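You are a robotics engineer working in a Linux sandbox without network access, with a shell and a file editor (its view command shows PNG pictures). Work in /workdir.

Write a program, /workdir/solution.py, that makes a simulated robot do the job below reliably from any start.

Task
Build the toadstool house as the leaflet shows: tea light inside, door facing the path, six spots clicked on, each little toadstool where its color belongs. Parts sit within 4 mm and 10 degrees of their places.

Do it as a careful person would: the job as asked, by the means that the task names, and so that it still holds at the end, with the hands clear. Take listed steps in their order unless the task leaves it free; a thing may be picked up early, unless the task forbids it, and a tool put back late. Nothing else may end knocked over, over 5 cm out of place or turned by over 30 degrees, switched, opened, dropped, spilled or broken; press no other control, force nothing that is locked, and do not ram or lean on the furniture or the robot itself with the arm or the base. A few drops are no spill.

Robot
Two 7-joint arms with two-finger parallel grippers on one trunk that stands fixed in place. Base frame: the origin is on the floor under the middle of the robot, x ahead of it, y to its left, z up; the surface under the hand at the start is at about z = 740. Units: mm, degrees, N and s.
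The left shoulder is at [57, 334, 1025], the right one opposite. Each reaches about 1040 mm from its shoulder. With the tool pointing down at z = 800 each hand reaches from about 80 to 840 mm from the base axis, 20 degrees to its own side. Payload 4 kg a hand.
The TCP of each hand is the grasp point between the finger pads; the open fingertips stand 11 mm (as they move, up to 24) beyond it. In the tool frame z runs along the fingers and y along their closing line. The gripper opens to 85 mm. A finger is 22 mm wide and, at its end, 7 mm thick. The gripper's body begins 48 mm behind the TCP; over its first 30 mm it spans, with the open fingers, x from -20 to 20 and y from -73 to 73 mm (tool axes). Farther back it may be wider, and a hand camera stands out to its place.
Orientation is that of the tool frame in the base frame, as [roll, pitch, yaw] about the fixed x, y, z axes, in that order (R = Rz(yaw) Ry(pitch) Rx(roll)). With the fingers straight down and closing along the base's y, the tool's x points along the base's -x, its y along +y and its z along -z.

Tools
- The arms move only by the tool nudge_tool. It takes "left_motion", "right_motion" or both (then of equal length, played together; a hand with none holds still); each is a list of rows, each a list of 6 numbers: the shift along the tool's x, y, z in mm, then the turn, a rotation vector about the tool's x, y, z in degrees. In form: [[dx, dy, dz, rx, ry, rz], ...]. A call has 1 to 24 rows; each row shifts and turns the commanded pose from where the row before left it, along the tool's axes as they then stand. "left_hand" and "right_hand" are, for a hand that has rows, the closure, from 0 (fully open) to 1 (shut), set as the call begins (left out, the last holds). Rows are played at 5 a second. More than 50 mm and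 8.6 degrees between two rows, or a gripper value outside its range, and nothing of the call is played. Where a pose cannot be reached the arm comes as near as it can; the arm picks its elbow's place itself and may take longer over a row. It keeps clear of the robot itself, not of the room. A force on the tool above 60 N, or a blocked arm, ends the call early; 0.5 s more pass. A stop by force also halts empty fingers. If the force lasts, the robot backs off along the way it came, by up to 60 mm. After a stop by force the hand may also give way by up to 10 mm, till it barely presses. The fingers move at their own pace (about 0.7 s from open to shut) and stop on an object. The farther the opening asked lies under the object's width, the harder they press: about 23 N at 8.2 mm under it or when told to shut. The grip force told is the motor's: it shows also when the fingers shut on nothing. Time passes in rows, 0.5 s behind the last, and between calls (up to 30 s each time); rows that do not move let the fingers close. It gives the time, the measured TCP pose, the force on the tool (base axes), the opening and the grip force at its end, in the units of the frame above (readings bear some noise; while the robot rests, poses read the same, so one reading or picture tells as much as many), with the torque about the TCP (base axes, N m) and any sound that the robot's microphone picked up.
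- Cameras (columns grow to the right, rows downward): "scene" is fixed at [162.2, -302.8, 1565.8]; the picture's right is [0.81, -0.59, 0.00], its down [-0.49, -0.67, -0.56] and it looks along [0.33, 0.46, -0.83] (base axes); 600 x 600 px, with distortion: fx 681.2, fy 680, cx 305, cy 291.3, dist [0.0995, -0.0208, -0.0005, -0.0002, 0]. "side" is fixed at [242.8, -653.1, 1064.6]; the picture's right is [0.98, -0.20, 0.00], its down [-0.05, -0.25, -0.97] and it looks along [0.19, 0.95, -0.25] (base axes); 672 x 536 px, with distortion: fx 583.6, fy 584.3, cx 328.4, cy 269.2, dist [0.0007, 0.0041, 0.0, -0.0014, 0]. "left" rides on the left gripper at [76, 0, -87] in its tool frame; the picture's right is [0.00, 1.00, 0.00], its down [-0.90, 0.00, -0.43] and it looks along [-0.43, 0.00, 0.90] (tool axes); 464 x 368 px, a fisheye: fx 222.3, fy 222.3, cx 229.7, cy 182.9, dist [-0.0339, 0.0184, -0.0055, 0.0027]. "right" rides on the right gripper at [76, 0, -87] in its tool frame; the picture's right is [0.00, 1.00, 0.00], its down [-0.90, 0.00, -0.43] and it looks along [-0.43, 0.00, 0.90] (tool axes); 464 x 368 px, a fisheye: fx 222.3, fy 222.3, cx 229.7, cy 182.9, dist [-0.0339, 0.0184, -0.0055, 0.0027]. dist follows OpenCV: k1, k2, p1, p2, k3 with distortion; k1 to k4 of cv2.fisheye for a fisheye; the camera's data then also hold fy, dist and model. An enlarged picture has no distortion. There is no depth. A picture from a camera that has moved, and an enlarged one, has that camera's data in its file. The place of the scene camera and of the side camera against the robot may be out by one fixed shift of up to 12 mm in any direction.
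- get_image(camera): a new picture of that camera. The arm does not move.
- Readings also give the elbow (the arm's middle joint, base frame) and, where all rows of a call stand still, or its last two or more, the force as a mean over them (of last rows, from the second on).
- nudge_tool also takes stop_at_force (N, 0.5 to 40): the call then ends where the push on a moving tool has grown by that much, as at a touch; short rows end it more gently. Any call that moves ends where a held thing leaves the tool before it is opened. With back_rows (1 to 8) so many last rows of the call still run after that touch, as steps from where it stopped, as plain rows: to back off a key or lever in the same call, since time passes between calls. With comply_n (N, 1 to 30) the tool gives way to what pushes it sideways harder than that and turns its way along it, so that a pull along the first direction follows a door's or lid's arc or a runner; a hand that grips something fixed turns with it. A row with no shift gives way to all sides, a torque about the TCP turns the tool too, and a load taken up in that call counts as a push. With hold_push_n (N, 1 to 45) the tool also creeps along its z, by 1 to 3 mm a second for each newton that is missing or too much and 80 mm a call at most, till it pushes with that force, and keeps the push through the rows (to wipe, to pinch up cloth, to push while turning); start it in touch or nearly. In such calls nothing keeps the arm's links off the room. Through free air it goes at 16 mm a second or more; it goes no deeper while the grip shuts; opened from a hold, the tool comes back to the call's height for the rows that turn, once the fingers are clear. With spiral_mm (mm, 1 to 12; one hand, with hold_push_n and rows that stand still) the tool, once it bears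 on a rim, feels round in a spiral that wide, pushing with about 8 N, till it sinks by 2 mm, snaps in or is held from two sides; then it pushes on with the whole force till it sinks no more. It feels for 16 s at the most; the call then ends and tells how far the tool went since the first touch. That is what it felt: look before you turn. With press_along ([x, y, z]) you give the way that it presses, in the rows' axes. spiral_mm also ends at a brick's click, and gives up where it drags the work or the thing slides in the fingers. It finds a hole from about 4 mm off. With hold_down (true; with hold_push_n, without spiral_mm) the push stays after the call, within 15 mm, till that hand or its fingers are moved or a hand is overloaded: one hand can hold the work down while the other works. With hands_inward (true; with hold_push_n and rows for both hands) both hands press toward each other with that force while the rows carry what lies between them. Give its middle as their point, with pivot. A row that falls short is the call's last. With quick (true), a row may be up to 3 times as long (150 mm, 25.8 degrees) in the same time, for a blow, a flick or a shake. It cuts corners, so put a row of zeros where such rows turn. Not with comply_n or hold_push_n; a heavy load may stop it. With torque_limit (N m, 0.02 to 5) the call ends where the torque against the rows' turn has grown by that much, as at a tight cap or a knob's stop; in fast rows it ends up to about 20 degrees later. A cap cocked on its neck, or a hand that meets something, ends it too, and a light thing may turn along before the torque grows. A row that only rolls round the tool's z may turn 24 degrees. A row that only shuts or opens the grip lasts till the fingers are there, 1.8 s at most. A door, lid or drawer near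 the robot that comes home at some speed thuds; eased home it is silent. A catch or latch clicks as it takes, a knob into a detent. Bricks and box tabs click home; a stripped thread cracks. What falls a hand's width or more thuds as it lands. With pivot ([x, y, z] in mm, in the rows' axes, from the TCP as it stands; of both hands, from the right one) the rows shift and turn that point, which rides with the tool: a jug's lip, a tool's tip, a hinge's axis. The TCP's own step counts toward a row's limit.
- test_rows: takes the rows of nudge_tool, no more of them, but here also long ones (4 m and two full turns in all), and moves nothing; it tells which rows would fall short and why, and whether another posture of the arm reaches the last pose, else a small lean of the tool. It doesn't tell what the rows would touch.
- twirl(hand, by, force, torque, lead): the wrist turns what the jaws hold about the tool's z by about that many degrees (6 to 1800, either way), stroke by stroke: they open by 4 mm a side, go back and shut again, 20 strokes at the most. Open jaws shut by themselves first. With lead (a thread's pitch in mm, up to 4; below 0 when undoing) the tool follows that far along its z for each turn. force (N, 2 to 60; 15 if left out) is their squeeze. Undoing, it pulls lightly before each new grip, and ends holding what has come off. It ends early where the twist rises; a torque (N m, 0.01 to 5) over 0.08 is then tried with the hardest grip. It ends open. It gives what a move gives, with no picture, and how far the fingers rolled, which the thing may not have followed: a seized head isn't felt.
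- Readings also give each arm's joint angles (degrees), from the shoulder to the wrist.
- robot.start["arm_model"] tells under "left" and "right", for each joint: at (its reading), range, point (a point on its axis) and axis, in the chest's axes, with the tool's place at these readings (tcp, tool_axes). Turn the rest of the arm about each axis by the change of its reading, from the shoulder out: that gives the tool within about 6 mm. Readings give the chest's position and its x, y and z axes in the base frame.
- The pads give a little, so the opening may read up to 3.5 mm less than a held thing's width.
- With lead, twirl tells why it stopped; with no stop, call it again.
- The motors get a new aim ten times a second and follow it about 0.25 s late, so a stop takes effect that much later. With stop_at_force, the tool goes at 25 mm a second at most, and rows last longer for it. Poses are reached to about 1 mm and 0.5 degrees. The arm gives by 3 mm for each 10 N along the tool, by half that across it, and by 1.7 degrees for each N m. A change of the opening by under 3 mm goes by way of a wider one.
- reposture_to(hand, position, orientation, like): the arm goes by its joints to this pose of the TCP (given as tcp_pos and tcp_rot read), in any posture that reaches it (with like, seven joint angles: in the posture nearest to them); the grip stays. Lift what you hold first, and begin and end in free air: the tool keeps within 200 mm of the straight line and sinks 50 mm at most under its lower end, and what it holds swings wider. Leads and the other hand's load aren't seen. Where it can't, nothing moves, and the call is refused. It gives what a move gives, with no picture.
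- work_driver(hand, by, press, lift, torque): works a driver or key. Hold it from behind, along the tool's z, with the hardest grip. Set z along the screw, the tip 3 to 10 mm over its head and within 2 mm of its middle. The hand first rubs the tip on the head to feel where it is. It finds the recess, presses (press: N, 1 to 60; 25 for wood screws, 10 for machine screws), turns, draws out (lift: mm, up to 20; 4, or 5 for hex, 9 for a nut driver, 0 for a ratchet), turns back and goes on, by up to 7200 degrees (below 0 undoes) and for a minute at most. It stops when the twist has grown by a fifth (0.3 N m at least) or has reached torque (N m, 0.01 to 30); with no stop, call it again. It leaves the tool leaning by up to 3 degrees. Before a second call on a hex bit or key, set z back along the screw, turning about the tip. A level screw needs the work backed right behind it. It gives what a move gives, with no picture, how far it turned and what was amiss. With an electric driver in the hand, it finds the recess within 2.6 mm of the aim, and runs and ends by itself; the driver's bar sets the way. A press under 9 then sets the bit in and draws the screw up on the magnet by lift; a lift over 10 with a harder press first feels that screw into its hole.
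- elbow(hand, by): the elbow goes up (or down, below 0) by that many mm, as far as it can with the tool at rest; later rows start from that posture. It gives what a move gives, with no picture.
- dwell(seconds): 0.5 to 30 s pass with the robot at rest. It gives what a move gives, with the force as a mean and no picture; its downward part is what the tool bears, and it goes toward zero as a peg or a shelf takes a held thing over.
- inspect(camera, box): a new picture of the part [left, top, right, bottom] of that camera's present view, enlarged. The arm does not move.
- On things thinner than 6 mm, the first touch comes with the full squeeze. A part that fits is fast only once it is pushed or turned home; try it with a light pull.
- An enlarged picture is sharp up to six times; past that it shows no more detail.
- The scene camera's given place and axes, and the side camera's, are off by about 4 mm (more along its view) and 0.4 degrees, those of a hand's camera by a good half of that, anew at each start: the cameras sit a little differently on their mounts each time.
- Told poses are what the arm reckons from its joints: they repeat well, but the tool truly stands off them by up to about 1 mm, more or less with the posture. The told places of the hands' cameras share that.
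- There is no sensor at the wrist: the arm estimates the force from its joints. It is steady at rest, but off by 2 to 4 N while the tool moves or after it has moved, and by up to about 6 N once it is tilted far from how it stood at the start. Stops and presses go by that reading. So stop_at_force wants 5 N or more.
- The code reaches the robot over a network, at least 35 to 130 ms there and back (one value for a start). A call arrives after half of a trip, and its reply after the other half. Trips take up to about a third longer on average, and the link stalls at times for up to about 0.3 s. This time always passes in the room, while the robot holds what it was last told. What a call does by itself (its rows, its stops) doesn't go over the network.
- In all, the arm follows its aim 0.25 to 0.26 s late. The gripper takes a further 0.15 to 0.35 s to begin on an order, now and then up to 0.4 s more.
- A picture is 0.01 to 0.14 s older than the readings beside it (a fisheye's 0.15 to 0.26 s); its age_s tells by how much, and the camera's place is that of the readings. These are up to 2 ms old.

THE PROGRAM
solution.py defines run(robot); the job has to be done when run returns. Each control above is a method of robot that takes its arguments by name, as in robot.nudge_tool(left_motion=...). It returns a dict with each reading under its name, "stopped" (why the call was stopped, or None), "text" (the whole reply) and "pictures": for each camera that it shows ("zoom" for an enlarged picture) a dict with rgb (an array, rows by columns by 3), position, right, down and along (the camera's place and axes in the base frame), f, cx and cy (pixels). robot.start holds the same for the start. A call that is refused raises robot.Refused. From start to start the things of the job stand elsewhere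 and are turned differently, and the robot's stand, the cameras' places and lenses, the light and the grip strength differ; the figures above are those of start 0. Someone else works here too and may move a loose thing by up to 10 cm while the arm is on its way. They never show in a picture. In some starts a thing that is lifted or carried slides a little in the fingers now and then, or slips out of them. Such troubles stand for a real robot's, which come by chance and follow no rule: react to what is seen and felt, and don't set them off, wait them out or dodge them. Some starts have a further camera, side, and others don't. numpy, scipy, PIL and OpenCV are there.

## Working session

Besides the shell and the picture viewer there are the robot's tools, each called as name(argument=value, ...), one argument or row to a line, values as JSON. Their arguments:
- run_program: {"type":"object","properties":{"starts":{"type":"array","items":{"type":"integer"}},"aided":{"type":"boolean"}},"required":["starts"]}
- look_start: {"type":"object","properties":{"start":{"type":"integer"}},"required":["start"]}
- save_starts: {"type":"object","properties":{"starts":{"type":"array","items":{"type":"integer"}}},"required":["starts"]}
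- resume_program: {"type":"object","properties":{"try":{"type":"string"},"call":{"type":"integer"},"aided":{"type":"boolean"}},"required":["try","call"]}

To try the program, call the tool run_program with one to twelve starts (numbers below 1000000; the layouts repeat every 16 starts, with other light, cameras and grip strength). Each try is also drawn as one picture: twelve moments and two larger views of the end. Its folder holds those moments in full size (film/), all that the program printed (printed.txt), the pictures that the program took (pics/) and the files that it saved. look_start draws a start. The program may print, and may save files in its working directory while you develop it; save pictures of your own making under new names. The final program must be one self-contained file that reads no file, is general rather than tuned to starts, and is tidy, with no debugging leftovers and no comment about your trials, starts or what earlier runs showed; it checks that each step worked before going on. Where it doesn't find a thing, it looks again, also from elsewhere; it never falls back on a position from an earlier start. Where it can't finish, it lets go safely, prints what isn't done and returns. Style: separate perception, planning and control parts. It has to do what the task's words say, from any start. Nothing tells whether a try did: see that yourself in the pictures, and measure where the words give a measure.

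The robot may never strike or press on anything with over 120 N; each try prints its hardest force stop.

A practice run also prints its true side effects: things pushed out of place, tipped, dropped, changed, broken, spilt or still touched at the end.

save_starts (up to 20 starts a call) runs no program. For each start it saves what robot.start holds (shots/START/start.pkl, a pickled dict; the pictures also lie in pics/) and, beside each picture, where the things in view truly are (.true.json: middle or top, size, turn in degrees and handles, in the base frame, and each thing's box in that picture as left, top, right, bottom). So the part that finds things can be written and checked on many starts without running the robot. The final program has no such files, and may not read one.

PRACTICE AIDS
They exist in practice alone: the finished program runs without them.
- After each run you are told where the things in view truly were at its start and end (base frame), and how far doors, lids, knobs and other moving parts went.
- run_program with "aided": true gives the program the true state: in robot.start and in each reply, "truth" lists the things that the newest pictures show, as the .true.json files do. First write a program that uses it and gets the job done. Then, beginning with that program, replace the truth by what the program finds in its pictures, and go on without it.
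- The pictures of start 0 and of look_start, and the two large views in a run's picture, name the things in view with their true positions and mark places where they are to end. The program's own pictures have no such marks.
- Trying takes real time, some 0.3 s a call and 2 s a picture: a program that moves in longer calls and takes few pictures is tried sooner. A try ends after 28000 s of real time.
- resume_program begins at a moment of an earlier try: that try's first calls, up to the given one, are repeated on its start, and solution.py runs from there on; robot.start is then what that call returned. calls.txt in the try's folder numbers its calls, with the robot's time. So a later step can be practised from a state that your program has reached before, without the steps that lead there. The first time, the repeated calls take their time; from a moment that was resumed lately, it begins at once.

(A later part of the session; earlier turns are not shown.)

```bash
cd /workdir && ls runs/025_start258 | head -80 | tr '\n' ' '; echo; grep -n "c25[6-9]\|c26[0-9]\|c3[0-9][0-9]" runs/025_start258/log.txt | cut -c1-260 | head -90
```

```text
calls.txt film film.png fits.pkl log.txt pics printed.txt solution.py state135.pkl state154.pkl state174.pkl state222.pkl state237.pkl state256.pkl state331.pkl state345.pkl state359.pkl state503.pkl state524.pkl state82.pkl sweep222.pkl sweep304.pkl sweep405.pkl sweep42.pkl 
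226:1638 c256    fit33 seated window sup 0.95 n 178 [ 0.66 -0.16  0.3 ] [-0.11  0.51 -0.53]
227:1638 c256 STEP 4 door
228:1650 c258    l 20 {'left_hand': 0.67} [434.6 -61.4 857.1] J [ 14  66 -77  80  64  82   3] w 28.0 F [-1.7 -0.5  1. ] chain [ 0.1 -0.5 -0.3] [-0.  -0.  -0.1]
229:1654 c259    fit34 locate door True q 0.81 rest 0 [434.57 -60.95 776.23] [-0.23  0.21  0.01] 0.9
230:1657 c260 take door left cost 23 (w12 g0 tilt 0/0 open 16/5) to [557.14 106.32 761.9 ]
231:1659 c261    l 3 {'left_hand': 0.67} [435.  -60.5 832.4] J [ 14  67 -75  82  65  80   1] w 28.0 F [-1.4  0.2  0.8] chain [ 0.7  0.1 -0.2] [-0.  -0.   0.1]
232:1663 c262    l 8 {'stop_at_force': 8.0} [435.  -60.4 797. ] J [ 14  70 -73  83  68  77   0] w 28.0 F [-0.3 -1.6 -1.2] chain [ 0.8  0.3 -0.6] [-0.  -0.   0.1]
233:1667 c263    l 4 {'left_hand': 1.0} [435.  -60.4 797.1] J [ 14  70 -73  83  68  77   0] w 12.0 F [-0.9 -1.  -0.4] chain [ 0.8  0.3 -0.5] [-0.  -0.   0.1]
234:1671 c264    l 4 {'stop_at_force': 15} [434.7 -60.5 812.3] J [ 14  69 -74  83  66  78   0] w 12.0 F [ 1.7 -0.1  0.6] chain [ 0.5  0.2 -0.3] [-0.  -0.   0.1]
235:1687 c265    l 24 {} [545.   89.8 873.7] J [   0   51  -51   80   40   68 -126] w 12.0 F [ 0.8 -1.2  1.4] chain [0.3 0.4 0.2] [-0.2 -0.1  0.1]
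236:1690 c266    l 4 {'left_hand': 0.57} [557.8 105.9 883.3] J [   0   49  -47   78   36   68 -139] w 36.8 F [-1.1  0.  -0.4] chain [ 0.9  0.  -0.2] [-0.2 -0.1  0.2]
237:1690 c266 DROP door [557.13 105.76 883.37]
238:1690 c266 SETBACK the door was dropped on purpose
239:1697 c267    l 17 {} [ 329.3  534.  1049.9] J [ -93   45 -108   99   43   96  -16] w 36.8 F [-0.1  0.3 -0.8] chain [-0.8 -0.5 -0.7] [ 0.2 -0.   0.1]
240:1702 c268    r 12 {'right_hand': 0.01} [ 357.9 -268.2  962.3] J [-40  13 -60 116  13  58 -26] w 84.4 F [-1.5 -1.6 -0.4] chain [-1.5 -0.2  0. ] [-0.1 -0.1  0.7]
241:1702 c268       err [-1.23  1.42  0.57] 0.22
260:1816 c301    l 10 {'left_hand': 0.01} [549.8 176.3 965.4] J [-17  51 -73  78  48  85 -53] w 84.8 F [-0.2  1.7 -1.1] chain [0.2 0.6 0.1] [-0.2 -0.3 -0.1]
261:1821 c303    l 8 {'left_hand': 0.01} [702.6 184.1 960.5] J [-10  59 -68  54  57  84 -39] w 84.8 F [-1.2 -0.2 -0.6] chain [0.2 0.5 0.3] [-0.1  0.1 -0. ]
262:1929 c305    l 18 {} [ 328.8  534.7 1049.6] J [ -94   44 -106   99   42   94  -14] w 84.8 F [-0.2  1.5  0.1] chain [-1.2  0.4 -0.7] [ 0.1 -0.1 -0.1]
263:1929 c305       err [-1.2   0.32 -0.4 ] 0.14
264:1938 c306    r 18 {'right_hand': 0.01} [ 435.9 -176.2  868.2] J [  24   26    2  109   -1   44 -123] w 84.4 F [-2.6 -1.  -1.3] chain [-2.5  1.3 -0.2] [-0.2 -0.2  0.8]
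265:1946 c308    r 15 {'right_hand': 0.01} [ 490.4 -145.4  868. ] J [ 10  35 -20  97  14  51 -54] w 84.4 F [-2.5 -0.9 -1. ] chain [-2.4  1.4 -0.4] [-0.2 -0.1  0.7]
266:1956 c310    r 16 {'right_hand': 0.01} [459.5 -88.4 868.5] J [  4  40 -44  96  32  57  13] w 84.4 F [-0.5 -1.6  0.7] chain [-3.4  0.3 -0.2] [-0.1 -0.2  0.7]
267:1965 c312    r 16 {'right_hand': 0.01} [ 402.9 -114.7  868.5] J [ -9  45 -66 108  48  61  80] w 84.4 F [-0.1  0.5 -1.2] chain [-3.3 -0.  -0.4] [-0.3 -0.3  0.8]
268:1978 c313    fit35 examine door [ 446. -132.] 37.65427993433887 q 0.16 rest 4 [ 514.65 -157.49  808.42] lean 134 6s
269:1995 c314    r 24 {'right_hand': 0.01} [ 503.4 -155.2  870.2] J [  8  35 -21  95  15  52 -52] w 84.4 F [-1.6  0.4 -0.5] chain [-2.9  1.2 -0.2] [ 0.2 -0.3  0.4]
270:2000 c315    r 14 {'right_hand': 0.01} [ 555.1 -175.8  871.4] J [  20   38    4   87   -3   56 -123] w 84.4 F [-1.3  0.3 -0.5] chain [-2.9  2.1  0.2] [-0.1 -0.4  0.8]
271:2009 c317    r 16 {'right_hand': 0.01} [ 612.9 -150.3  871.9] J [  9  47 -17  70  13  65 -50] w 84.4 F [-1.1 -0.2 -1.1] chain [-2.4  2.5  0.8] [ 0.  -0.1  0.7]
272:2019 c319    r 16 {'right_hand': 0.01} [587.7 -89.5 871.7] J [  7  51 -37  70  31  68  22] w 84.4 F [-1.  -2.5  1.1] chain [-3.8  2.3  0.5] [-0.3 -0.3  0.5]
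273:2029 c321    r 16 {'right_hand': 0.01} [ 529.3 -110.9  871.7] J [ -6  52 -59  85  46  70  91] w 84.4 F [-0.9 -0.2 -0.6] chain [-3.2  1.   0.4] [-0.1 -0.2  0.9]
274:2038 c322    fit36 examine door [ 570. -132.] 37.65427993433887 q 0.27 rest 1 [492.68 -80.73 808.11] lean 144 7s
275:2059 c323    r 24 {} [ 330.6 -535.8 1048.9] J [-68   7 -34 100   4  74  33] w 84.4 F [-0.5  0.  -0.3] chain [ 2.  -2.  -0.7] [-0.1 -0.   0.8]
276:2059 c323       err [ 0.6  -1.38 -1.1 ] 0.22
277:2069 c324    l 24 {'left_hand': 0.01} [499.9  82.9 899.2] J [ -7  71 -95  86  71  96  74] w 84.8 F [-0.2  0.1 -0.8] chain [ 0.5 -0.1  0.2] [ 0.1 -0.   0.1]
278:2078 c326    l 15 {'left_hand': 0.01} [574.3  46.7 899. ] J [  1  67 -82  66  66  92   4] w 84.8 F [ 1.7 -0.6 -1.4] chain [-0.2  0.7  0.1] [ 0.2 -0.2  0.1]
279:2087 c328    l 17 {'left_hand': 0.01} [616.9 123.9 899.6] J [ -5  62 -69  64  56  86 -72] w 84.8 F [-0.9 -0.8 -0.4] chain [0.1 1.  0.9] [-0.2 -0.1 -0.2]
280:2096 c330    l 15 {'left_hand': 0.01} [544.7 166.9 899.3] J [ -12   48  -57   85   42   70 -157] w 84.8 F [-0.8  0.   1.6] chain [-0.2  0.8  0.7] [ 0.1 -0.4  0.2]
281:2110 c331    fit37 examine door [557.13 105.76] 65 q 0.62 rest 0 [540.94 114.13 748.98] lean 36 10s
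282:2112 c331 parts [('rack', 0.88, 0, 493, -131), ('roof', 0.81, 0, 609, 345), ('fence', 0.84, 0, 504, -87), ('fence', 0.86, 0, 502, -175), ('purple', 0.91, 0, 290, -178), ('yellow', 0.86, 0, 298, -53), ('orange', 0.86, 0, 343, -167), ('chimne', 0.85, 0, 384,
283:2112 c331 CLEAR [('door', array([541., 114., 749.]), 36, True)]
284:2190 c333    l 14 {'left_hand': 0.77} [542.1  79.4 869.5] J [ -4  60 -69  79  56  78 -94] w 20.4 F [-1.4  1.1  1. ] chain [0.4 0.1 0.4] [ 0.1 -0.1 -0.1]
285:2194 c334    fit38 locate window True q 0.87 rest 0 [542.37  79.62 797.66] [ 0.58 -0.15  0.06] 0.2
286:2197 c335 take window left cost 24 (w12 g0 tilt 0/0 open 8/6) to [480.   300.07 740.  ]
287:2200 c336    l 3 {'left_hand': 0.77} [542.2  79.3 843.8] J [ -4  62 -67  81  57  75 -95] w 20.4 F [1.2 0.3 1.2] chain [ 0.1  0.1 -0.3] [ 0.1 -0.1  0.2]
288:2204 c337    l 8 {'stop_at_force': 8.0} [542.6  78.7 810.3] J [ -3  64 -66  82  60  72 -97] w 20.0 F [ 0.4 -2.2  3.5] chain [ 0.5 -0.5  1. ] [ 0.2 -0.1  0.1]
289:2212 c338    l 4 {'left_hand': 1.0} [541.8  80.  809.6] J [ -3  64 -66  82  60  72 -97] w 12.0 F [-0.3 -0.7 -0.6] chain [-0.3  0.8  0.3] [ 0.2 -0.1  0.1]
290:2218 c339    l 4 {'stop_at_force': 15} [542.5  79.9 824.2] J [ -3  63 -66  82  59  73 -96] w 12.0 F [-0.3  0.  -0.3] chain [ 0.4  0.6 -0.1] [ 0.1 -0.1  0.1]
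291:2218 c339 SETDOWN True
292:2234 c340    l 21 {} [480.  300.1 783.3] J [-36  64 -72 109  69  66 -64] w 12.0 F [-0.3 -1.4 -0.4] chain [0.5 0.4 0.1] [0.2 0.2 0.2]
293:2237 c341    fit39 load window sup 0.76 n 183 [-0.6  -0.8  -0.02] [ 0.08  0.24 -0.88]
294:2241 c342    l 1 {} [480.4 299.6 783.3] J [-36  64 -72 109  69  66 -63] w 12.0 F [ 1.4 -0.9  1.9] chain [0.3 0.7 0.1] [ 0.2 -0.2  0.2]
295:2246 c343    l 8 {'stop_at_force': 6} [480.3 299.9 769.2] J [-36  65 -71 110  71  65 -64] w 12.0 F [-0.6  1.1  0.9] stopped: stopped in row 7 (left hand): TOUCH chain [0. 0. 0.] [-0. -0. -0.]
296:2246 c343       left [-0.    0.61  4.78] 0.18
297:2250 c344    l 4 {'left_hand': 0.78} [480.  298.9 769.4] J [-36  65 -71 110  71  65 -64] w 18.8 F [-2.2  0.1  1.3] chain [-0.3 -1.   0.2] [-0. -0. -0.]
298:2254 c345    l 6 {} [481.1 299.6 829.1] J [-38  60 -76 107  64  70 -60] w 18.8 F [-0.4 -0.4  0.7] chain [ 0.8 -0.3 -0.1] [-0.  -0.1  0. ]
299:2254 c345 TAKEOUT True
300:2254 c345 CLEAR [('door', array([541., 114., 749.]), 36, True)]
301:2300 c347    l 9 {'left_hand': 0.77} [542.4 132.4 869.8] J [-12  64 -78  84  62  82 -35] w 18.8 F [-1.4 -2.1  0.1] chain [-0.4 -0.3  0.4] [-0.   0.1 -0.1]
302:2303 c348    fit40 locate window True q 0.88 rest 0 [543.19 133.69 797.64] [-0.04  1.06  0.04] 1.9
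303:2305 c349 take window left cost 23 (w12 g0 tilt 0/0 open 8/6) to [480.   379.93 740.  ]
304:2307 c350    l 3 {'left_hand': 0.77} [543.1 133.3 844.6] J [-13  66 -77  86  64  80 -38] w 18.8 F [-1.2 -1.2 -0.7] chain [ 0.1 -0.5  0.3] [-0.   0.1 -0.2]
305:2312 c351    l 9 {'stop_at_force': 8.0} [543.3 133.3 809.2] J [-12  69 -75  87  67  77 -40] w 18.8 F [-0.5  1.1  1.7] chain [ 0.2 -0.6 -0.1] [-0.1  0.1 -0.3]
306:2317 c352    l 4 {'left_hand': 1.0} [543.  133.  809.3] J [-12  69 -75  87  67  77 -40] w 12.0 F [-0.5  1.6  1.3] chain [-0.1 -0.9  0. ] [-0.1  0.1 -0.3]
307:2323 c353    l 4 {'stop_at_force': 15} [542.7 133.2 824.4] J [-12  67 -76  87  66  78 -39] w 12.0 F [-0.8 -2.4  1.2] chain [-0.4 -0.7  0.1] [-0.1  0.1 -0.3]
308:2323 c353 SETDOWN True
309:2341 c354    l 22 {} [480.  379.5 782.3] J [-48  65 -72 109  70  67 -53] w 12.0 F [ 1.4 -1.3  1.2] chain [ 0.2 -0.6 -0.7] [-0.1  0.  -0.1]
310:2343 c355    fit41 load window sup 0.79 n 195 [-0.56 -0.86 -0.  ] [-0.67  0.6  -0.8 ]
311:2347 c356    l 1 {} [481.  378.4 782.5] J [-46  65 -73 108  70  68 -52] w 12.0 F [ 0.1 -0.4  0.7] chain [ 0.5 -0.9 -0.5] [-0.1  0.2 -0.3]
312:2352 c357    l 8 {'stop_at_force': 6} [480.9 379.  769.2] J [-46  66 -71 108  71  67 -53] w 12.0 F [-1.5  0.8  2.2] stopped: stopped in row 7 (left hand): TOUCH chain [0. 0. 0.] [-0. -0. -0.]
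313:2352 c357       left [0.06 0.06 5.06] 0.29
314:2356 c358    l 4 {'left_hand': 0.78} [480.9 379.  769.2] J [-46  66 -71 108  71  67 -53] w 18.8 F [-1.4  0.5  1.6] chain [-0. -0.  0.] [-0. -0. -0.]
315:2359 c359    l 6 {} [480.4 378.7 829.6] J [-48  61 -77 106  64  72 -49] w 18.8 F [-0.9  1.   0.7] chain [-0.5  0.1  0.4] [-0. -0. -0.]
316:2359 c359 TAKEOUT True
317:2359 c359 CLEAR [('door', array([541., 114., 749.]), 36, True)]
318:2396 c361    l 12 {'left_hand': 0.75} [511.9  80.8 871. ] J [ -6  62 -77  86  62  81 -43] w 21.2 F [-0.4  1.5  0.4] chain [ 0.1 -0.2  0.3] [ 0.1 -0.4  0.4]
319:2398 c362    fit42 locate wall True q 0.83 rest 0 [526.24 107.8  783.48] [-1.01  1.18 -0.02] 1.3
320:2400 c363 take wall left cost 0 (w5 g0 tilt 0/0 open 16/6) to [340.  40. 740.]
321:2403 c364    l 3 {'left_hand': 0.75} [510.9  82.1 845.5] J [ -6  65 -76  87  63  79 -45] w 21.2 F [-1.8 -2.5 -1.1] chain [-0.3  0.2 -0.2] [ 0.2 -0.   0.2]
322:2407 c365    l 8 {'stop_at_force': 8.0} [511.9  82.1 816.9] J [ -6  66 -74  88  65  76 -46] w 21.2 F [-0.7 -0.2  1.5] stopped: stopped in row 8 (left hand): TOUCH chain [0. 0. 0.] [ 0.  0. -0.]
323:2407 c365       left [0.77 0.21 6.01] 0.23
324:2411 c366    l 4 {'left_hand': 0.71} [511.7  82.1 816.5] J [ -6  66 -74  88  65  76 -46] w 25.2 F [-0.2  0.6  2.5] chain [-0.2  0.  -0.4] [ 0.  0. -0.]
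325:2415 c367    l 6 {} [511.2  82.  876.1] J [ -6  62 -77  85  61  81 -43] w 25.2 F [ 1.  -0.2 -0.3] chain [-0.7 -0.1 -0.8] [ 0.  0. -0.]
326:2415 c367 SETBACK the fingers did not get hold of the wall
327:2426 c368    l 18 {} [ 329.7  533.9 1050.9] J [ -91   49 -111   99   46  100  -20] w 25.2 F [-0.8 -0.2  1.1] chain [-0.7 -0.5  0.5] [-0.1  0.2 -0.3]
328:2433 c369    r 12 {'right_hand': 0.01} [ 359.4 -270.5  960. ] J [-34  11 -52 116  10  57 -23] w 84.4 F [-1.6 -0.5 -2.5] chain [-1.4 -1.7 -2.1] [-0.2 -0.1  1. ]
329:2433 c369       err [ 0.27 -0.88 -1.73] 0.25
330:2441 c371    r 9 {'right_hand': 0.01} [ 549.2 -270.8  960.2] J [-18  36 -42  83  25  71 -27] w 84.4 F [-2.2 -0.9 -1.3] chain [-1.5  0.5 -1.8] [-0.3  0.   0.9]
331:2441 c371       err [ 0.07 -1.18 -1.53] 0.25
332:2447 c373    r 8 {'right_hand': 0.01} [ 701.7 -272.7  955.8] J [-12  48 -39  60  31  71 -22] w 84.4 F [-1.3 -0.2 -1.8] chain [-1.6  3.9 -1.1] [-0.2  0.   0.9]
333:2453 c375    r 8 {'right_hand': 0.01} [ 702.6 -130.8  956. ] J [  4  52 -38  51  32  75 -33] w 84.4 F [-1.7 -2.  -1.7] chain [-4.4  3.6 -1.6] [-0.3 -0.2  0.7]
```

```bash
cd /workdir && cat src/d_search.py
```

```text
# =============================================================================
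# Perception: finding the things and keeping track of them
# =============================================================================

FIELD = np.array([[200, -460], [940, 680]])     # the corners of what is searched and mapped
MAP_STEP = 2.0
LEVELS = (4, 12, 20, 28, 36, 44, 52)            # the heights at which clutter is looked for
FOUND, CERTAIN = 0.58, 0.7                      # qualities from which a sighting counts, and needs no closer look


@dataclass(eq=False)
class Thing:
    """Something of the kit that has been seen, and its pose."""
    kind: Kind
    frame: np.ndarray
    rest: int = 0               # how it lies, as an index into kind.rests
    quality: float = 1.0
    built: bool = False         # it is the base or has its place on it
    examined: bool = False      # it has been seen from close by and from all sides

    @property
    def body(self):
        return self.kind.shape, self.frame

    @property
    def middle(self):
        return apply(self.frame, self.kind.shape.middle)


def standing_pose(shape, rotation, xy, floor, yaw):
    """The pose of a model that touches the floor when so turned, with its middle over xy."""
    tilted = pose(rotation)
    middle = apply(tilted, shape.middle)
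    return flat_pose(*xy, floor, yaw) @ shifted(tilted, [-middle[0], -middle[1], -shape.lowest(tilted)])


def resting_pose(kind, rest, xy, floor, yaw):
    return standing_pose(kind.shape, turn(kind.rests[rest]), xy, floor, yaw)


def grounded(kind, frame, floor):
    return shifted(frame, Z * (floor - kind.shape.lowest(frame)))


def rest_of(kind, frame):
    """Which of its ways to lie is nearest to this pose."""
    up = frame[2, :3]
    if kind.symmetry == ROUND:
        up = np.array([0, np.hypot(*up[:2]), up[2]])
    elif kind.symmetry == 2:
        up = np.abs(up)
    return int(np.argmin([angle_between(turn(rest)[2], up) for rest in kind.rests]))


def distinct_yaws(kind, rest):
    lean, step = kind.rests[rest], 15 if kind.shape.radius < 100 else 5
    if not any(lean):
        return np.arange(0, 360 / kind.symmetry, step)
    return np.arange(0, 360, 72 if lean[0] > 150 else step)


def field_grid(step, height):
    xs, ys = np.arange(*FIELD[:, 0], step), np.arange(*FIELD[:, 1], step)
    return np.stack(np.broadcast_arrays(xs[:, None], ys[None, :], float(height)), -1)


def mosaic(view, layer, grid):
    """A layer of the picture read out at the grid's points; 0 where the picture ends."""
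    return cv2.remap(layer.astype(np.float32), view.project(grid).astype(np.float32), None, cv2.INTER_NEAREST)


def views_of(views, point, margin=0.0):
    """The four views at most that have a point nearest to their middle."""
    views = [view for view in views if view.inside(view.project(point), -margin)]
    return sorted(views, key=lambda view: np.abs(view.project(point) - view.size / 2).max())[:4]


def colour_match(view, shape, frame, shifts, others):
    """For each shift the model's area that has its colour less what hasn't; and its area in view.

    Upright faces take on the colour of the ground, so they count for less.
    """
    points, areas, colours = shape.patches
    points, areas = apply(frame, points), areas @ frame[:3, :3].T
    areas = np.sum(areas * unit(view.eye - points), 1) * (0.25 + 0.75 * unit(areas)[:, 2].clip(0))
    seen = (areas > 0) & view.inside(view.project(points))
    seen[seen] = ~hidden(view.eye, points[seen], [*view.screens, (shape, frame), *others], 0.05)
    pixels = np.clip(np.round(view.project(points[seen] + shifts[:, None])), 0, view.size - 1).astype(int)
    evidence = view.evidence[np.searchsorted(COLOURS, colours[seen]), pixels[..., 1], pixels[..., 0]]
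    return evidence @ areas[seen], areas[seen].sum()


def quality_of(views, shape, fit, others):
    """From 0 to 1: the colours match, the edges are there and, in some view, nothing else adjoins."""
    matched = area = alone = 0
    body = [(shape, fit.frame)]
    for view in views:
        match, seen = colour_match(view, shape, fit.frame, np.zeros((1, 3)), others)
        matched, area = matched + match[0], area + seen
        ring = view.outline_mask(body, 5) & ~view.outline_mask(body, 2) & ~view.outline_mask(view.screens, 1)
        whole = view.inside(view.project(apply(fit.frame, shape.corners))).mean()
        if ring.any() and (whole > 0.9 or shape.radius > 60):
            known = view.outline_mask([other for other in others if other[0].radius < 100], 1.5)
            alone = max(alone, np.mean((view.shows(GROUNDS) | known)[ring]))
    colour = (1 + matched / max(area, 1)) / 2
    return colour * np.sqrt(fit.support) * np.interp(alone, (0.5, 0.95), (0.55, 1)) * min(fit.samples / 30, 1)


def ranked(views, sightings, others):
    """Sightings of one kind from best to worst; of rivals for one place, that which explains more edges leads."""
    def merit(thing):
        elsewhere = np.linalg.norm(thing.middle - best.middle) > 0.5 * best.kind.shape.radius
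        if elsewhere or thing.quality < best.quality - 0.2:
            return 0, thing.quality
        length = sum(len(edge_samples(view, *thing.body, others, 3000)[0]) for view in views)
        return 1, thing.quality * length ** 0.25 * (1.03 if lean_of(thing.frame) < 1 else 1)

    best = max(sightings, key=lambda thing: thing.quality, default=None)
    return sorted(sightings, key=merit, reverse=True)


SIGHT_LINES = directions(150)


@functools.lru_cache(None)
def areas_in_sight(shape):
    """For each sight line and each patch of a model, the area that shows of it."""
    points, areas, _ = shape.patches
    return np.array([(areas @ line).clip(0) * ~hidden(shape.middle + 400 * line, points, [(shape, pose())], 0.05)
                     for line in SIGHT_LINES])


def fresh_evidence(view, colour, others):
    """A picture's evidence for a colour, less what known things of a like colour account for."""
    def alike(solid):
        if solid.colour in GROUNDS:
            return False
        return np.hypot(*np.subtract(TINTS[solid.colour][0], TINTS[colour][0])[:2]) < 0.3

    solids = [solid.moved(frame) for shape, frame in others for solid in shape.solids if alike(solid)]
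    known = view.outline_mask([(Shape(solids), pose())], 0.7) if solids else False
    layer = view.evidence[COLOURS.index(colour)].astype(np.float32)
    return np.where(known, np.minimum(layer, 0), layer) * ~view.outline_mask(view.screens, 1)


def open_to_view(view, height, others):
    """The pixels in which no known thing screens what lies at that height."""
    pixels = np.stack(np.meshgrid(*[(np.arange(40) + 0.5) * side / 40 for side in view.size]), -1).reshape(-1, 2)
    rays = np.c_[(pixels - view.centre) / view.f, np.ones(len(pixels))] @ view.camera[:3, :3].T
    free = ~hidden(view.eye, view.eye + rays * (height - view.eye[2]) / np.minimum(rays[:, 2:], -0.1), others)
    return cv2.resize(free.reshape(40, 40).astype(np.float32), tuple(map(int, view.size)))


def poses_by_colour(views, kind, middle, others, count):
    """The poses about a place, of any lean, in which a part best covers the pixels of its colours."""
    shape, rng = kind.shape, np.random.default_rng(0)
    points, _, colours = (column[::3] for column in shape.patches)
    palette, which = np.unique(colours, return_inverse=True)
    layers = [np.pad(np.array([fresh_evidence(view, colour, others) for colour in palette])
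                     * open_to_view(view, middle[2] + 0.3 * shape.radius, others), ((0, 0), (1, 1), (1, 1)))
              for view in views]

    def scores(rotations, places):
        placed = (points - shape.middle) @ np.swapaxes(rotations, 1, 2) + places[:, None]
        total = 0
        for view, layer in zip(views, layers):
            areas = areas_in_sight(shape)[np.argmax(unit(view.eye - middle) @ rotations @ SIGHT_LINES.T, 1), ::3]
            pixels = np.clip(view.project(placed) + 1.5, 0, view.size + 1).astype(int)
            total = total + np.sum(areas * layer[which, pixels[..., 1], pixels[..., 0]], 1)
        return total

    def improve(rotations, places, tries, mm, degrees):
        merits = scores(rotations, places)
        for _ in range(tries):
            turned = Rotation.from_rotvec(rng.normal(0, degrees, places.shape), degrees=True).as_matrix() @ rotations
            moved = places + rng.normal(0, mm, places.shape)
            new = scores(turned, moved)
            better = new > merits
            rotations[better], places[better], merits[better] = turned[better], moved[better], new[better]
        order = np.argsort(-merits)
        return rotations[order], places[order]

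    spins = np.arange(0, 360 / kind.symmetry, 30)
    rotations = np.array([turn_onto(Z, up) @ turn(Z * spin) for up in directions(max(60, 400 // len(spins)))
                          for spin in spins])
    rotations, places = improve(rotations, np.tile(middle, (len(rotations), 1)), 20, 0.14 * shape.radius, 4)
    rotations, places = improve(rotations[:200], places[:200], 50, 0.05 * shape.radius, 6)
    rotations, places = improve(rotations[:120], places[:120], 50, 0.02 * shape.radius, 2.5)
    frames = []
    for rotation, place in zip(rotations, places):
        frame = pose(rotation, place - rotation @ shape.middle)
        if len(frames) < count and all(turn_apart(kind, frame, other) > 18 for other in frames):
            frames.append(frame)
    return frames


def reorientations(thing):
    """Other poses about the same middle that colours hardly tell from a part's present one."""
    if thing.kind.symmetry == ROUND:
        rotations = [turn_onto(Z, up) for up in directions(50)]
    else:
        rotations = [turn(180 * axis) for axis in (X, Y, Z)] + [turn(Z * spin) for spin in (60, -60, 120, -120)]
    middle = thing.kind.shape.middle
    return [thing.frame @ pose(rotation, middle - rotation @ middle) for rotation in rotations]


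def spin_between(kind, a, b):
    """The least turn about a part's own axis that makes it look as in the other pose."""
    return 0 if kind.symmetry == ROUND else wrap(yaw_of(inverse(a) @ b), 360 / kind.symmetry)


def turn_apart(kind, a, b):
    """By how many degrees two poses of a part differ, as far as that makes a difference."""
    return np.hypot(angle_between(a[:3, 2], b[:3, 2]), spin_between(kind, a, b))


def sits_at(kind, frame, seat):
    shift = apply(frame, kind.shape.middle) - apply(seat, kind.shape.middle)
    return np.linalg.norm(shift) < 3.2 and turn_apart(kind, frame, seat) < (20 if kind is SPOT else 7)


def over_plate(plate, xy):
    """Which places lie over the base or the rack."""
    local = (xy - plate.frame[:2, 3]) @ plate.frame[:2, :2]
    return np.all(np.abs(local) < plate.kind.shape.corners.max(0)[:2], axis=-1)


def touches(shape, frame, others, gap):
    """Whether a model in this pose comes nearer than the gap to one of the other bodies."""
    skin = apply(frame, shape.skin[::len(shape.skin) // 1000 + 1])
    return any(other.skin_tree.query(apply(inverse(at), skin), distance_upper_bound=gap)[0].min() < gap
               for other, at in others)


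class World:
    """What is known of the table and the things on it."""

    def __init__(self, table_height):
        self.table = table_height
        self.edge = -np.inf     # the x of the table's near edge
        self.things = []
        self.lost_at = {}       # for kinds of parts: where one last slipped out of the fingers
        self.clutter = np.zeros(field_grid(MAP_STEP, 0).shape[:2])      # heights of what is not of the kit

    def of(self, kind):
        return [thing for thing in self.things if thing.kind is kind]

    def loose(self, kind):
        return [thing for thing in self.of(kind) if not thing.built]

    def fallen(self):
        """The loose parts that lie on the base or on what is built, the highest first."""
        parts = [thing for kind in PARTS for thing in self.loose(kind)
                 if any(over_plate(base, thing.middle[:2]) for base in self.of(BASE))]
        return sorted(parts, key=lambda thing: -thing.middle[2])

    def neighbours(self, thing):
        """The loose parts that may be in the way of a hand at this one, the nearest first."""
        def apart(other):
            return np.linalg.norm(other.middle[:2] - thing.middle[:2]) - other.kind.shape.radius

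        parts = [other for kind in PARTS for other in self.loose(kind) if other is not thing]
        return [other for other in sorted(parts, key=apart) if apart(other) < 70]

    def bodies(self, near=None, reach=130, *without):
        return [thing.body for thing in self.things if thing not in without and (
            near is None or np.linalg.norm(thing.middle[:2] - near[:2]) < reach + thing.kind.shape.radius)]

    def move(self, thing, frame):
        """Corrects the pose of a built thing: what is on it goes along, and what is under it shifts too."""
        built = [other for other in self.things if other.built]
        shift, change = frame[:3, 3] - thing.frame[:3, 3], frame @ inverse(thing.frame)
        for k, other in enumerate(built):
            other.frame = change @ other.frame if k >= built.index(thing) else shifted(other.frame, shift)

    def floor(self, xy):
        """The height of what a loose part would lie on at these places."""
        heights = np.full(np.shape(xy)[:-1], float(self.table))
        for kind, top in ((RACK, RACK_TOP), (BASE, LAWN)):
            for thing in self.of(kind):
                heights[over_plate(thing, xy)] = thing.frame[2, 3] + top
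        return heights

    def identify(self, views, kind, xy, reach, without=None):
        """The likeliest pose of such a thing with its middle within reach of xy."""
        centre = np.array([*xy, self.table + kind.shape.middle[2]])
        views = views_of(views, centre, 0.3 * kind.shape.radius)
        if not views:
            return Thing(kind, pose(at=centre), quality=0)
        others = self.bodies(centre, 80, without)
        steps = np.linspace(-reach, reach, 13)
        shifts = np.array([(dx, dy, 0) for dx in steps for dy in steps])
        floors = self.floor(xy + shifts[:, :2]) if kind in PARTS else np.full(len(shifts), self.table)
        guesses = []
        for floor, rest in itertools.product(set(floors), range(len(kind.rests))):
            allowed = shifts[floors == floor]
            frames = [resting_pose(kind, rest, xy, floor, yaw) for yaw in distinct_yaws(kind, rest)]
            scores = np.array([sum(colour_match(view, kind.shape, frame, allowed, others)[0] for view in views)
                               for frame in frames])
            best = scores.max(1)
            peaks = np.flatnonzero((best >= np.roll(best, 1)) & (best >= np.roll(best, -1)) | (len(best) < 6))
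            guesses += [(best[k], Thing(kind, shifted(frames[k], allowed[scores[k].argmax()]), rest))
                        for k in peaks[np.argsort(-best[peaks])][:5 if len(best) < 6 else max(3, 6 // len(kind.rests))]]
        least = max(0.55 * max(score for score, _ in guesses), 0.02 * kind.shape.radius ** 2)
        sightings = [self.refined(views, thing, (0.6 + reach / 12, min(6, 300 / kind.shape.radius)), others)
                     for score, thing in guesses if score > least]
        sightings = [self.refined(views, thing, (1, 4), others) for thing in ranked(views, sightings, others)[:3]]
        return ranked(views, sightings, others)[0] if sightings else Thing(kind, pose(at=centre), quality=0)

    @staticmethod
    def refined(views, thing, doubt, others):
        """A resting thing fitted to the edges, given the doubt of its place and its yaw."""
        fit = fit_edges(views, thing.kind.shape, thing.frame, (doubt[0], doubt[0], 0.3, 0.05, 0.05, doubt[1]),
                        pose(at=thing.middle), others)
        return Thing(thing.kind, fit.frame, thing.rest, quality_of(views, thing.kind.shape, fit, others))

    def recognise(self, views, kind, xy, reach, without=None):
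        """The likeliest pose of such a part within reach of xy, however it lies and on whatever."""
        others, radius = self.bodies(xy, reach + 70, without), kind.shape.radius
        steps, heights = np.arange(-reach, reach + 1, 3.0), np.arange(3, 135, 3.0)
        grid = np.stack(np.meshgrid(xy[0] + steps, xy[1] + steps, self.table + heights, indexing="ij"), -1)
        votes = sum(mosaic(view, np.max([fresh_evidence(view, colour, others) for colour in kind.marks], 0) > 0,
                           grid.reshape(len(steps), -1, 3)) for view in views).reshape(grid.shape[:3])
        response = ndimage.gaussian_filter(votes ** 2, 0.13 * radius, mode="constant") * (1 - heights / 400)
        peaks = response == ndimage.maximum_filter(response, int(radius / 2))
        peaks &= response > 0.25 * response.max() + 0.1
        flat, free = [Thing(kind, flat_pose(*xy), quality=0)], []
        for middle in grid[peaks][np.argsort(-response[peaks])[:3]]:
            flat.append(self.identify(views, kind, middle[:2], 4 + 0.3 * radius, without))
            free += [self.freely_refined(views, kind, frame, (1.5, 5), others)
                     for frame in poses_by_colour(views, kind, middle, others, 6)]
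        best = max(flat + free, key=lambda thing: thing.quality)
        if best.quality > 0.35:
            flat.append(self.identify(views, kind, best.middle[:2], 4, without))
            free += [self.freely_refined(views, kind, frame, (1.5, 8), others) for frame in reorientations(best)]
        for doubt, count in (((1.5, 5), 5), ((0.7, 2), 3)):
            free = [self.freely_refined(views, kind, thing.frame, doubt, others)
                    for thing in ranked(views, free, others)[:count]]
        best = ranked(views, flat + free, others)[0]
        return next((thing for thing in flat if thing.quality > best.quality - 0.03 and thing.rest == best.rest), best)

    def freely_refined(self, views, kind, frame, doubt, others):
        """A part fitted to the edges in any pose; one in which nothing bears it counts for less."""
        fit = fit_edges(views, kind.shape, frame, np.repeat(doubt, 3), pose(at=apply(frame, kind.shape.middle)), others)
        borne = kind.shape.lowest(fit.frame) < self.table + 1.3 or touches(kind.shape, fit.frame, others, 2)
        quality = quality_of(views, kind.shape, fit, others) * (1 if borne else 0.8)
        return Thing(kind, fit.frame, rest_of(kind, fit.frame), quality)

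    def over_floor(self, view, points):
        """Which points the camera sees against the floor, past the table's edge."""
        way = (view.eye[2] - self.table) / (view.eye[2] - points[..., 2])
        return view.eye[0] + way * (points[..., 0] - view.eye[0]) < self.edge

    def carve(self, views):
        """Lowers the clutter where a picture shows bare table, a known thing or the floor through it."""
        in_sight = [~view.outline_mask(view.screens) for view in views]
        clear = [seen & (ndimage.binary_opening(view.shows(["table"])) | view.outline_mask(self.bodies(), 3.5))
                 for view, seen in zip(views, in_sight)]
        heights = np.zeros(self.clutter.shape)
        for level in LEVELS:
            carved, grid = self.clutter < level, field_grid(MAP_STEP, self.table + level)
            for view, seen, bare in zip(views, in_sight, clear):
                carved |= (mosaic(view, bare, grid) > 0) | (mosaic(view, seen, grid) > 0) & self.over_floor(view, grid)
            heights[ndimage.binary_opening(~carved, np.ones((2, 2)))] = level + 6
        self.clutter = np.where(heights > LEVELS[-1], self.clutter, np.minimum(heights, self.clutter))

    def map_clutter(self, views):
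        """Maps anew how high it may be wherever the pictures show neither bare table nor a known thing."""
        ground = field_grid(MAP_STEP, self.table)
        xs = ground[:, 0, 0]
        in_sight = [~view.outline_mask(view.screens) for view in views]
        bare = sum(mosaic(view, seen & ndimage.binary_opening(view.shows(GROUNDS[:1])), ground)
                   for view, seen in zip(views, in_sight)) > 0
        self.edge = xs[np.argmax(bare.mean(1) > 0.25)] + 4
        self.clutter = np.full(bare.shape, LEVELS[-1] + 6.0)
        self.carve(views)
        heights, behind = self.clutter, np.zeros(bare.shape[1])
        for row, tall, x in zip(heights, ndimage.binary_closing(heights > LEVELS[-1], np.ones((7, 7))), xs):
            behind = (behind + MAP_STEP) * tall * (x > 680)         # the leaflet rises away from the robot
            row[tall] = 58 + np.minimum(1.8 * behind[tall], 280)
        unseen = sum(mosaic(view, seen, ground) for view, seen in zip(views, in_sight)) == 0
        heights[unseen] = np.maximum(heights[unseen], 220)
        heights[xs < self.edge] = -1

    def seeds(self, views, kind, count):
        """Places where the pictures show the kind's colours and nothing else accounts for them."""
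        size = min(np.ptp(kind.shape.corners, axis=0)[:2].max(), 160) / MAP_STEP
        grid = field_grid(MAP_STEP, 0.7 * kind.shape.corners[:, 2].max())
        grid[..., 2] += self.floor(grid[..., :2])
        parts = [(STONEWORK, thing.frame) if thing.kind is BASE else thing.body
                 for thing in self.things if thing.kind is not RACK]
        votes = seen = 0
        for view in views:
            in_sight = ~view.outline_mask(view.screens)
            fresh = in_sight & ~view.outline_mask(parts, 1.5)
            for marks in {kind.marks, kind.marks[:1]}:
                marked = (mosaic(view, view.shows(marks) & fresh, grid) > 0) & ~self.over_floor(view, grid)
                votes = votes + (ndimage.binary_fill_holes(marked) if kind in (WALL, WINDOW) else marked)
            seen = seen + mosaic(view, in_sight, grid)
        votes = votes / np.maximum(seen, 1)
        response = ndimage.gaussian_filter(votes, 0.3 * size) - ndimage.gaussian_filter(votes, 0.6 * size)
        peaks = (response == ndimage.maximum_filter(response, int(size))) & (response > 0.02)
        if kind in PARTS:
            bulky = max(62, kind.shape.radius + 25) / MAP_STEP
            core = ndimage.distance_transform_edt(self.clutter != 0) > bulky
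            peaks &= (self.clutter >= 0) & (ndimage.distance_transform_edt(~core) > bulky + 1)
        return grid[peaks][np.argsort(-response[peaks])[:count], :2]

    def search(self, views, kind, least):
        """Adds the missing things of this kind that the pictures show well enough.

        Returns the other places that may hold one, the likeliest first.
        """
        if not self.missing(kind):
            return []
        seeds = self.seeds(views, kind, 2 * self.missing(kind) + (10 if kind in PARTS else 2))
        reach = 6 + 0.2 * kind.shape.radius
        sightings = [self.identify(views, kind, xy, reach) for xy in seeds]
        if kind not in PARTS:
            sightings = [self.identify(views, kind, thing.middle[:2], reach) for thing in sightings]
        for thing in sorted(sightings, key=lambda thing: -thing.quality):
            if thing.quality > least and self.missing(kind) and self.is_new(thing):
                self.things.append(thing)
        merits = [max(thing.quality, 0.3) - 0.04 * rank for rank, thing in enumerate(sightings)]
        return [sightings[k].middle[:2] for k in np.argsort(merits)[::-1] if self.is_new(sightings[k])]

    def missing(self, kind):
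        return kind.count - len(self.of(kind))

    def is_new(self, thing):
        return all(np.linalg.norm(thing.middle - other.middle) > 12 for other in self.things if other.kind in PARTS)


def visible_gap(view, shape, a, b):
    """By how many mm two poses of a model differ in the picture."""
    first, second = (view.project(apply(frame, shape.corners)) for frame in (a, b))
    return np.linalg.norm(first - second, axis=1).max() / view.scale(a[:3, 3])


SLIDES = qmc.Halton(6, scramble=False).random(241)[1:] * 2 - 1


def fit_held(view, kind, frame, pivot):
    """The pose of a part between the pads, where it may have slid or turned about the pivot."""
    def grip(start):
        return pose(view.hand[:3, :3], apply(start, pivot))

    def fitted(start, spread):
        return fit_edges([view], kind.shape, start, spread, grip(start))

    def searched(slides):
        starts = [grip(frame) @ small_motion(slide) @ inverse(grip(frame)) @ frame for slide in slides]
        fits = [fitted(start, (2.5, 0.5, 2.5, min(roll, 15) / 3, 5, min(spin, 9) / 3)) for start in starts]
        for spread in ((1.5, 0.4, 2, min(roll, 15) / 5, 3, min(spin, 9) / 5), (0.8, 0.2, 1, 1, 2, min(spin, 1))):
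            fits = [fitted(fit.frame, spread) for fit in sorted(fits, key=lambda fit: -fit.support)[:4]]
        return max(fits, key=lambda fit: fit.support)

    roll, spin = (36, 1) if kind.symmetry == ROUND else (10, 30) if kind is ROOF else (10, 8)
    give = min(2, 0.003 * kind.shape.radius ** 2)
    best = steady = fitted(frame, (0.8, 0.2, 0.4, give / 2, give, 1.5 if kind is ROOF else 0.5))
    slight = np.vstack([np.zeros(6), SLIDES[:24] * (2, 0, 6, roll, 4, spin / 3) + (0, 0, 4, 0, 0, 0)])
    for enough, slides in ((0.8, slight), (0.68, SLIDES * (13, 0, 13, roll, 32, spin))):
        if best.support < enough:
            slid = searched(slides)
            differs = visible_gap(view, kind.shape, slid.frame, steady.frame) > 1.5
            best = slid if differs and slid.support > max(best.support, steady.support + 0.08) else best
    return best
```

```bash
cd /workdir && python3 exp/fits.py 025_start258 37 42 >/dev/null 2>&1; grep -n "SETBACK\|parts \|examine\|STEP\|PRESS" runs/025_start258/log.txt | sed -n '18,70p' | cut -c1-420
```

```text
281:2110 c331    fit37 examine door [557.13 105.76] 65 q 0.62 rest 0 [540.94 114.13 748.98] lean 36 10s
282:2112 c331 parts [('rack', 0.88, 0, 493, -131), ('roof', 0.81, 0, 609, 345), ('fence', 0.84, 0, 504, -87), ('fence', 0.86, 0, 502, -175), ('purple', 0.91, 0, 290, -178), ('yellow', 0.86, 0, 298, -53), ('orange', 0.86, 0, 343, -167), ('chimne', 0.85, 0, 384, 114), ('spot', 0.95, 0, 428, -271), ('spot', 0.87, 0, 398, -14), ('spot', 0.9, 0, 353, -243), ('spot', 0.77, 0, 355, 170), ('spot', 0.9, 0, 345, -66), ('spot',
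326:2415 c367 SETBACK the fingers did not get hold of the wall
354:2680 c413    fit43 examine door [540.94 114.13] 37.65427993433887 q 0.00 rest 0 [540.94 114.13  26.  ] lean 0 1s
361:2741 c422    fit44 examine door [ 446. -134.] 37.65427993433887 q 0.08 rest 1 [ 508.87 -191.45  806.91] lean 171 11s
367:2807 c431    fit45 examine door [557.13 105.76] 65 q 0.03 rest 4 [648.31 107.59 886.54] lean 157 3s
373:2863 c440    fit46 examine door [ 570. -134.] 37.65427993433887 q 0.12 rest 3 [ 513.91 -195.1   817.72] lean 64 7s
379:2929 c449    fit47 examine door [664.   8.] 37.65427993433887 q 0.21 rest 1 [715.95 -27.93 746.29] lean 90 4s
385:2986 c458    fit48 examine door [560. -24.] 37.65427993433887 q 0.04 rest 0 [566.75 -58.9  818.99] lean 37 7s
391:3054 c467    fit49 examine door [ 522. -134.] 37.65427993433887 q 0.32 rest 0 [504.1  -89.51 767.08] lean 31 12s
396:3102 c472 SETBACK the right arm fell short
400:3124 c475 SETBACK the right arm fell short
403:3134 c477 SETBACK the right arm fell short
407:3153 c480 SETBACK the right arm fell short
410:3161 c482 SETBACK the right arm fell short
414:3181 c485 SETBACK the right arm fell short
415:3183 c485    fit50 examine door [ 854. -238.] 37.65427993433887 q 0.32 rest 4 [ 895.16 -247.58  808.42] lean 94 2s
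422:3227 c494    fit51 examine door [620. -24.] 37.65427993433887 q 0.19 rest 0 [617.54 -17.86 869.57] lean 11 5s
428:3281 c503    fit52 examine door [ 570. -200.] 37.65427993433887 q 0.11 rest 1 [ 494.13 -159.41  814.33] lean 151 7s
429:3284 c503 parts [('wall', 0.77, 0, 526, 107), ('rack', 0.88, 0, 493, -131), ('roof', 0.81, 0, 610, 345), ('fence', 0.84, 0, 504, -87), ('fence', 0.81, 0, 502, -175), ('purple', 0.84, 0, 290, -178), ('yellow', 0.88, 0, 298, -53), ('orange', 0.85, 0, 344, -167), ('chimne', 0.81, 0, 384, 115), ('spot', 0.88, 0, 428, -272), ('spot', 0.88, 0, 398, -14), ('spot', 0.87, 0, 353, -243), ('spot', 0.81, 0, 354, 170), ('spot
431:3284 c503 STEP 2 window
451:3389 c521    PRESS True [-0.02  0.78  0.53] 
455:3398 c524 STEP 3 window
476:3466 c542    PRESS False [-0.61  0.86 37.36] 
486:3492 c548    PRESS False [-0.63  0.6  36.9 ] 
495:3517 c554    PRESS False [-0.56  0.72 37.26] 
505:3542 c560    PRESS False [ 0.65 -0.46 36.93] 
515:3566 c566    PRESS False [-0.51  0.69 37.02] 
525:3595 c572    PRESS False [ 0.34  0.19 37.56] 
555:3712 c596    PRESS False [ 0.3   0.23 36.81] 
565:3737 c602    PRESS False [-0.06  0.97 36.73] 
575:3755 c608    PRESS False [-0.75  1.11 38.67] 
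585:3781 c614    PRESS False [-0.51  1.12 37.22] 
595:3813 c620    PRESS False [ 0.47  0.17 38.56] 
604:3832 c626    PRESS False [-0.06  0.86 37.45] 
```

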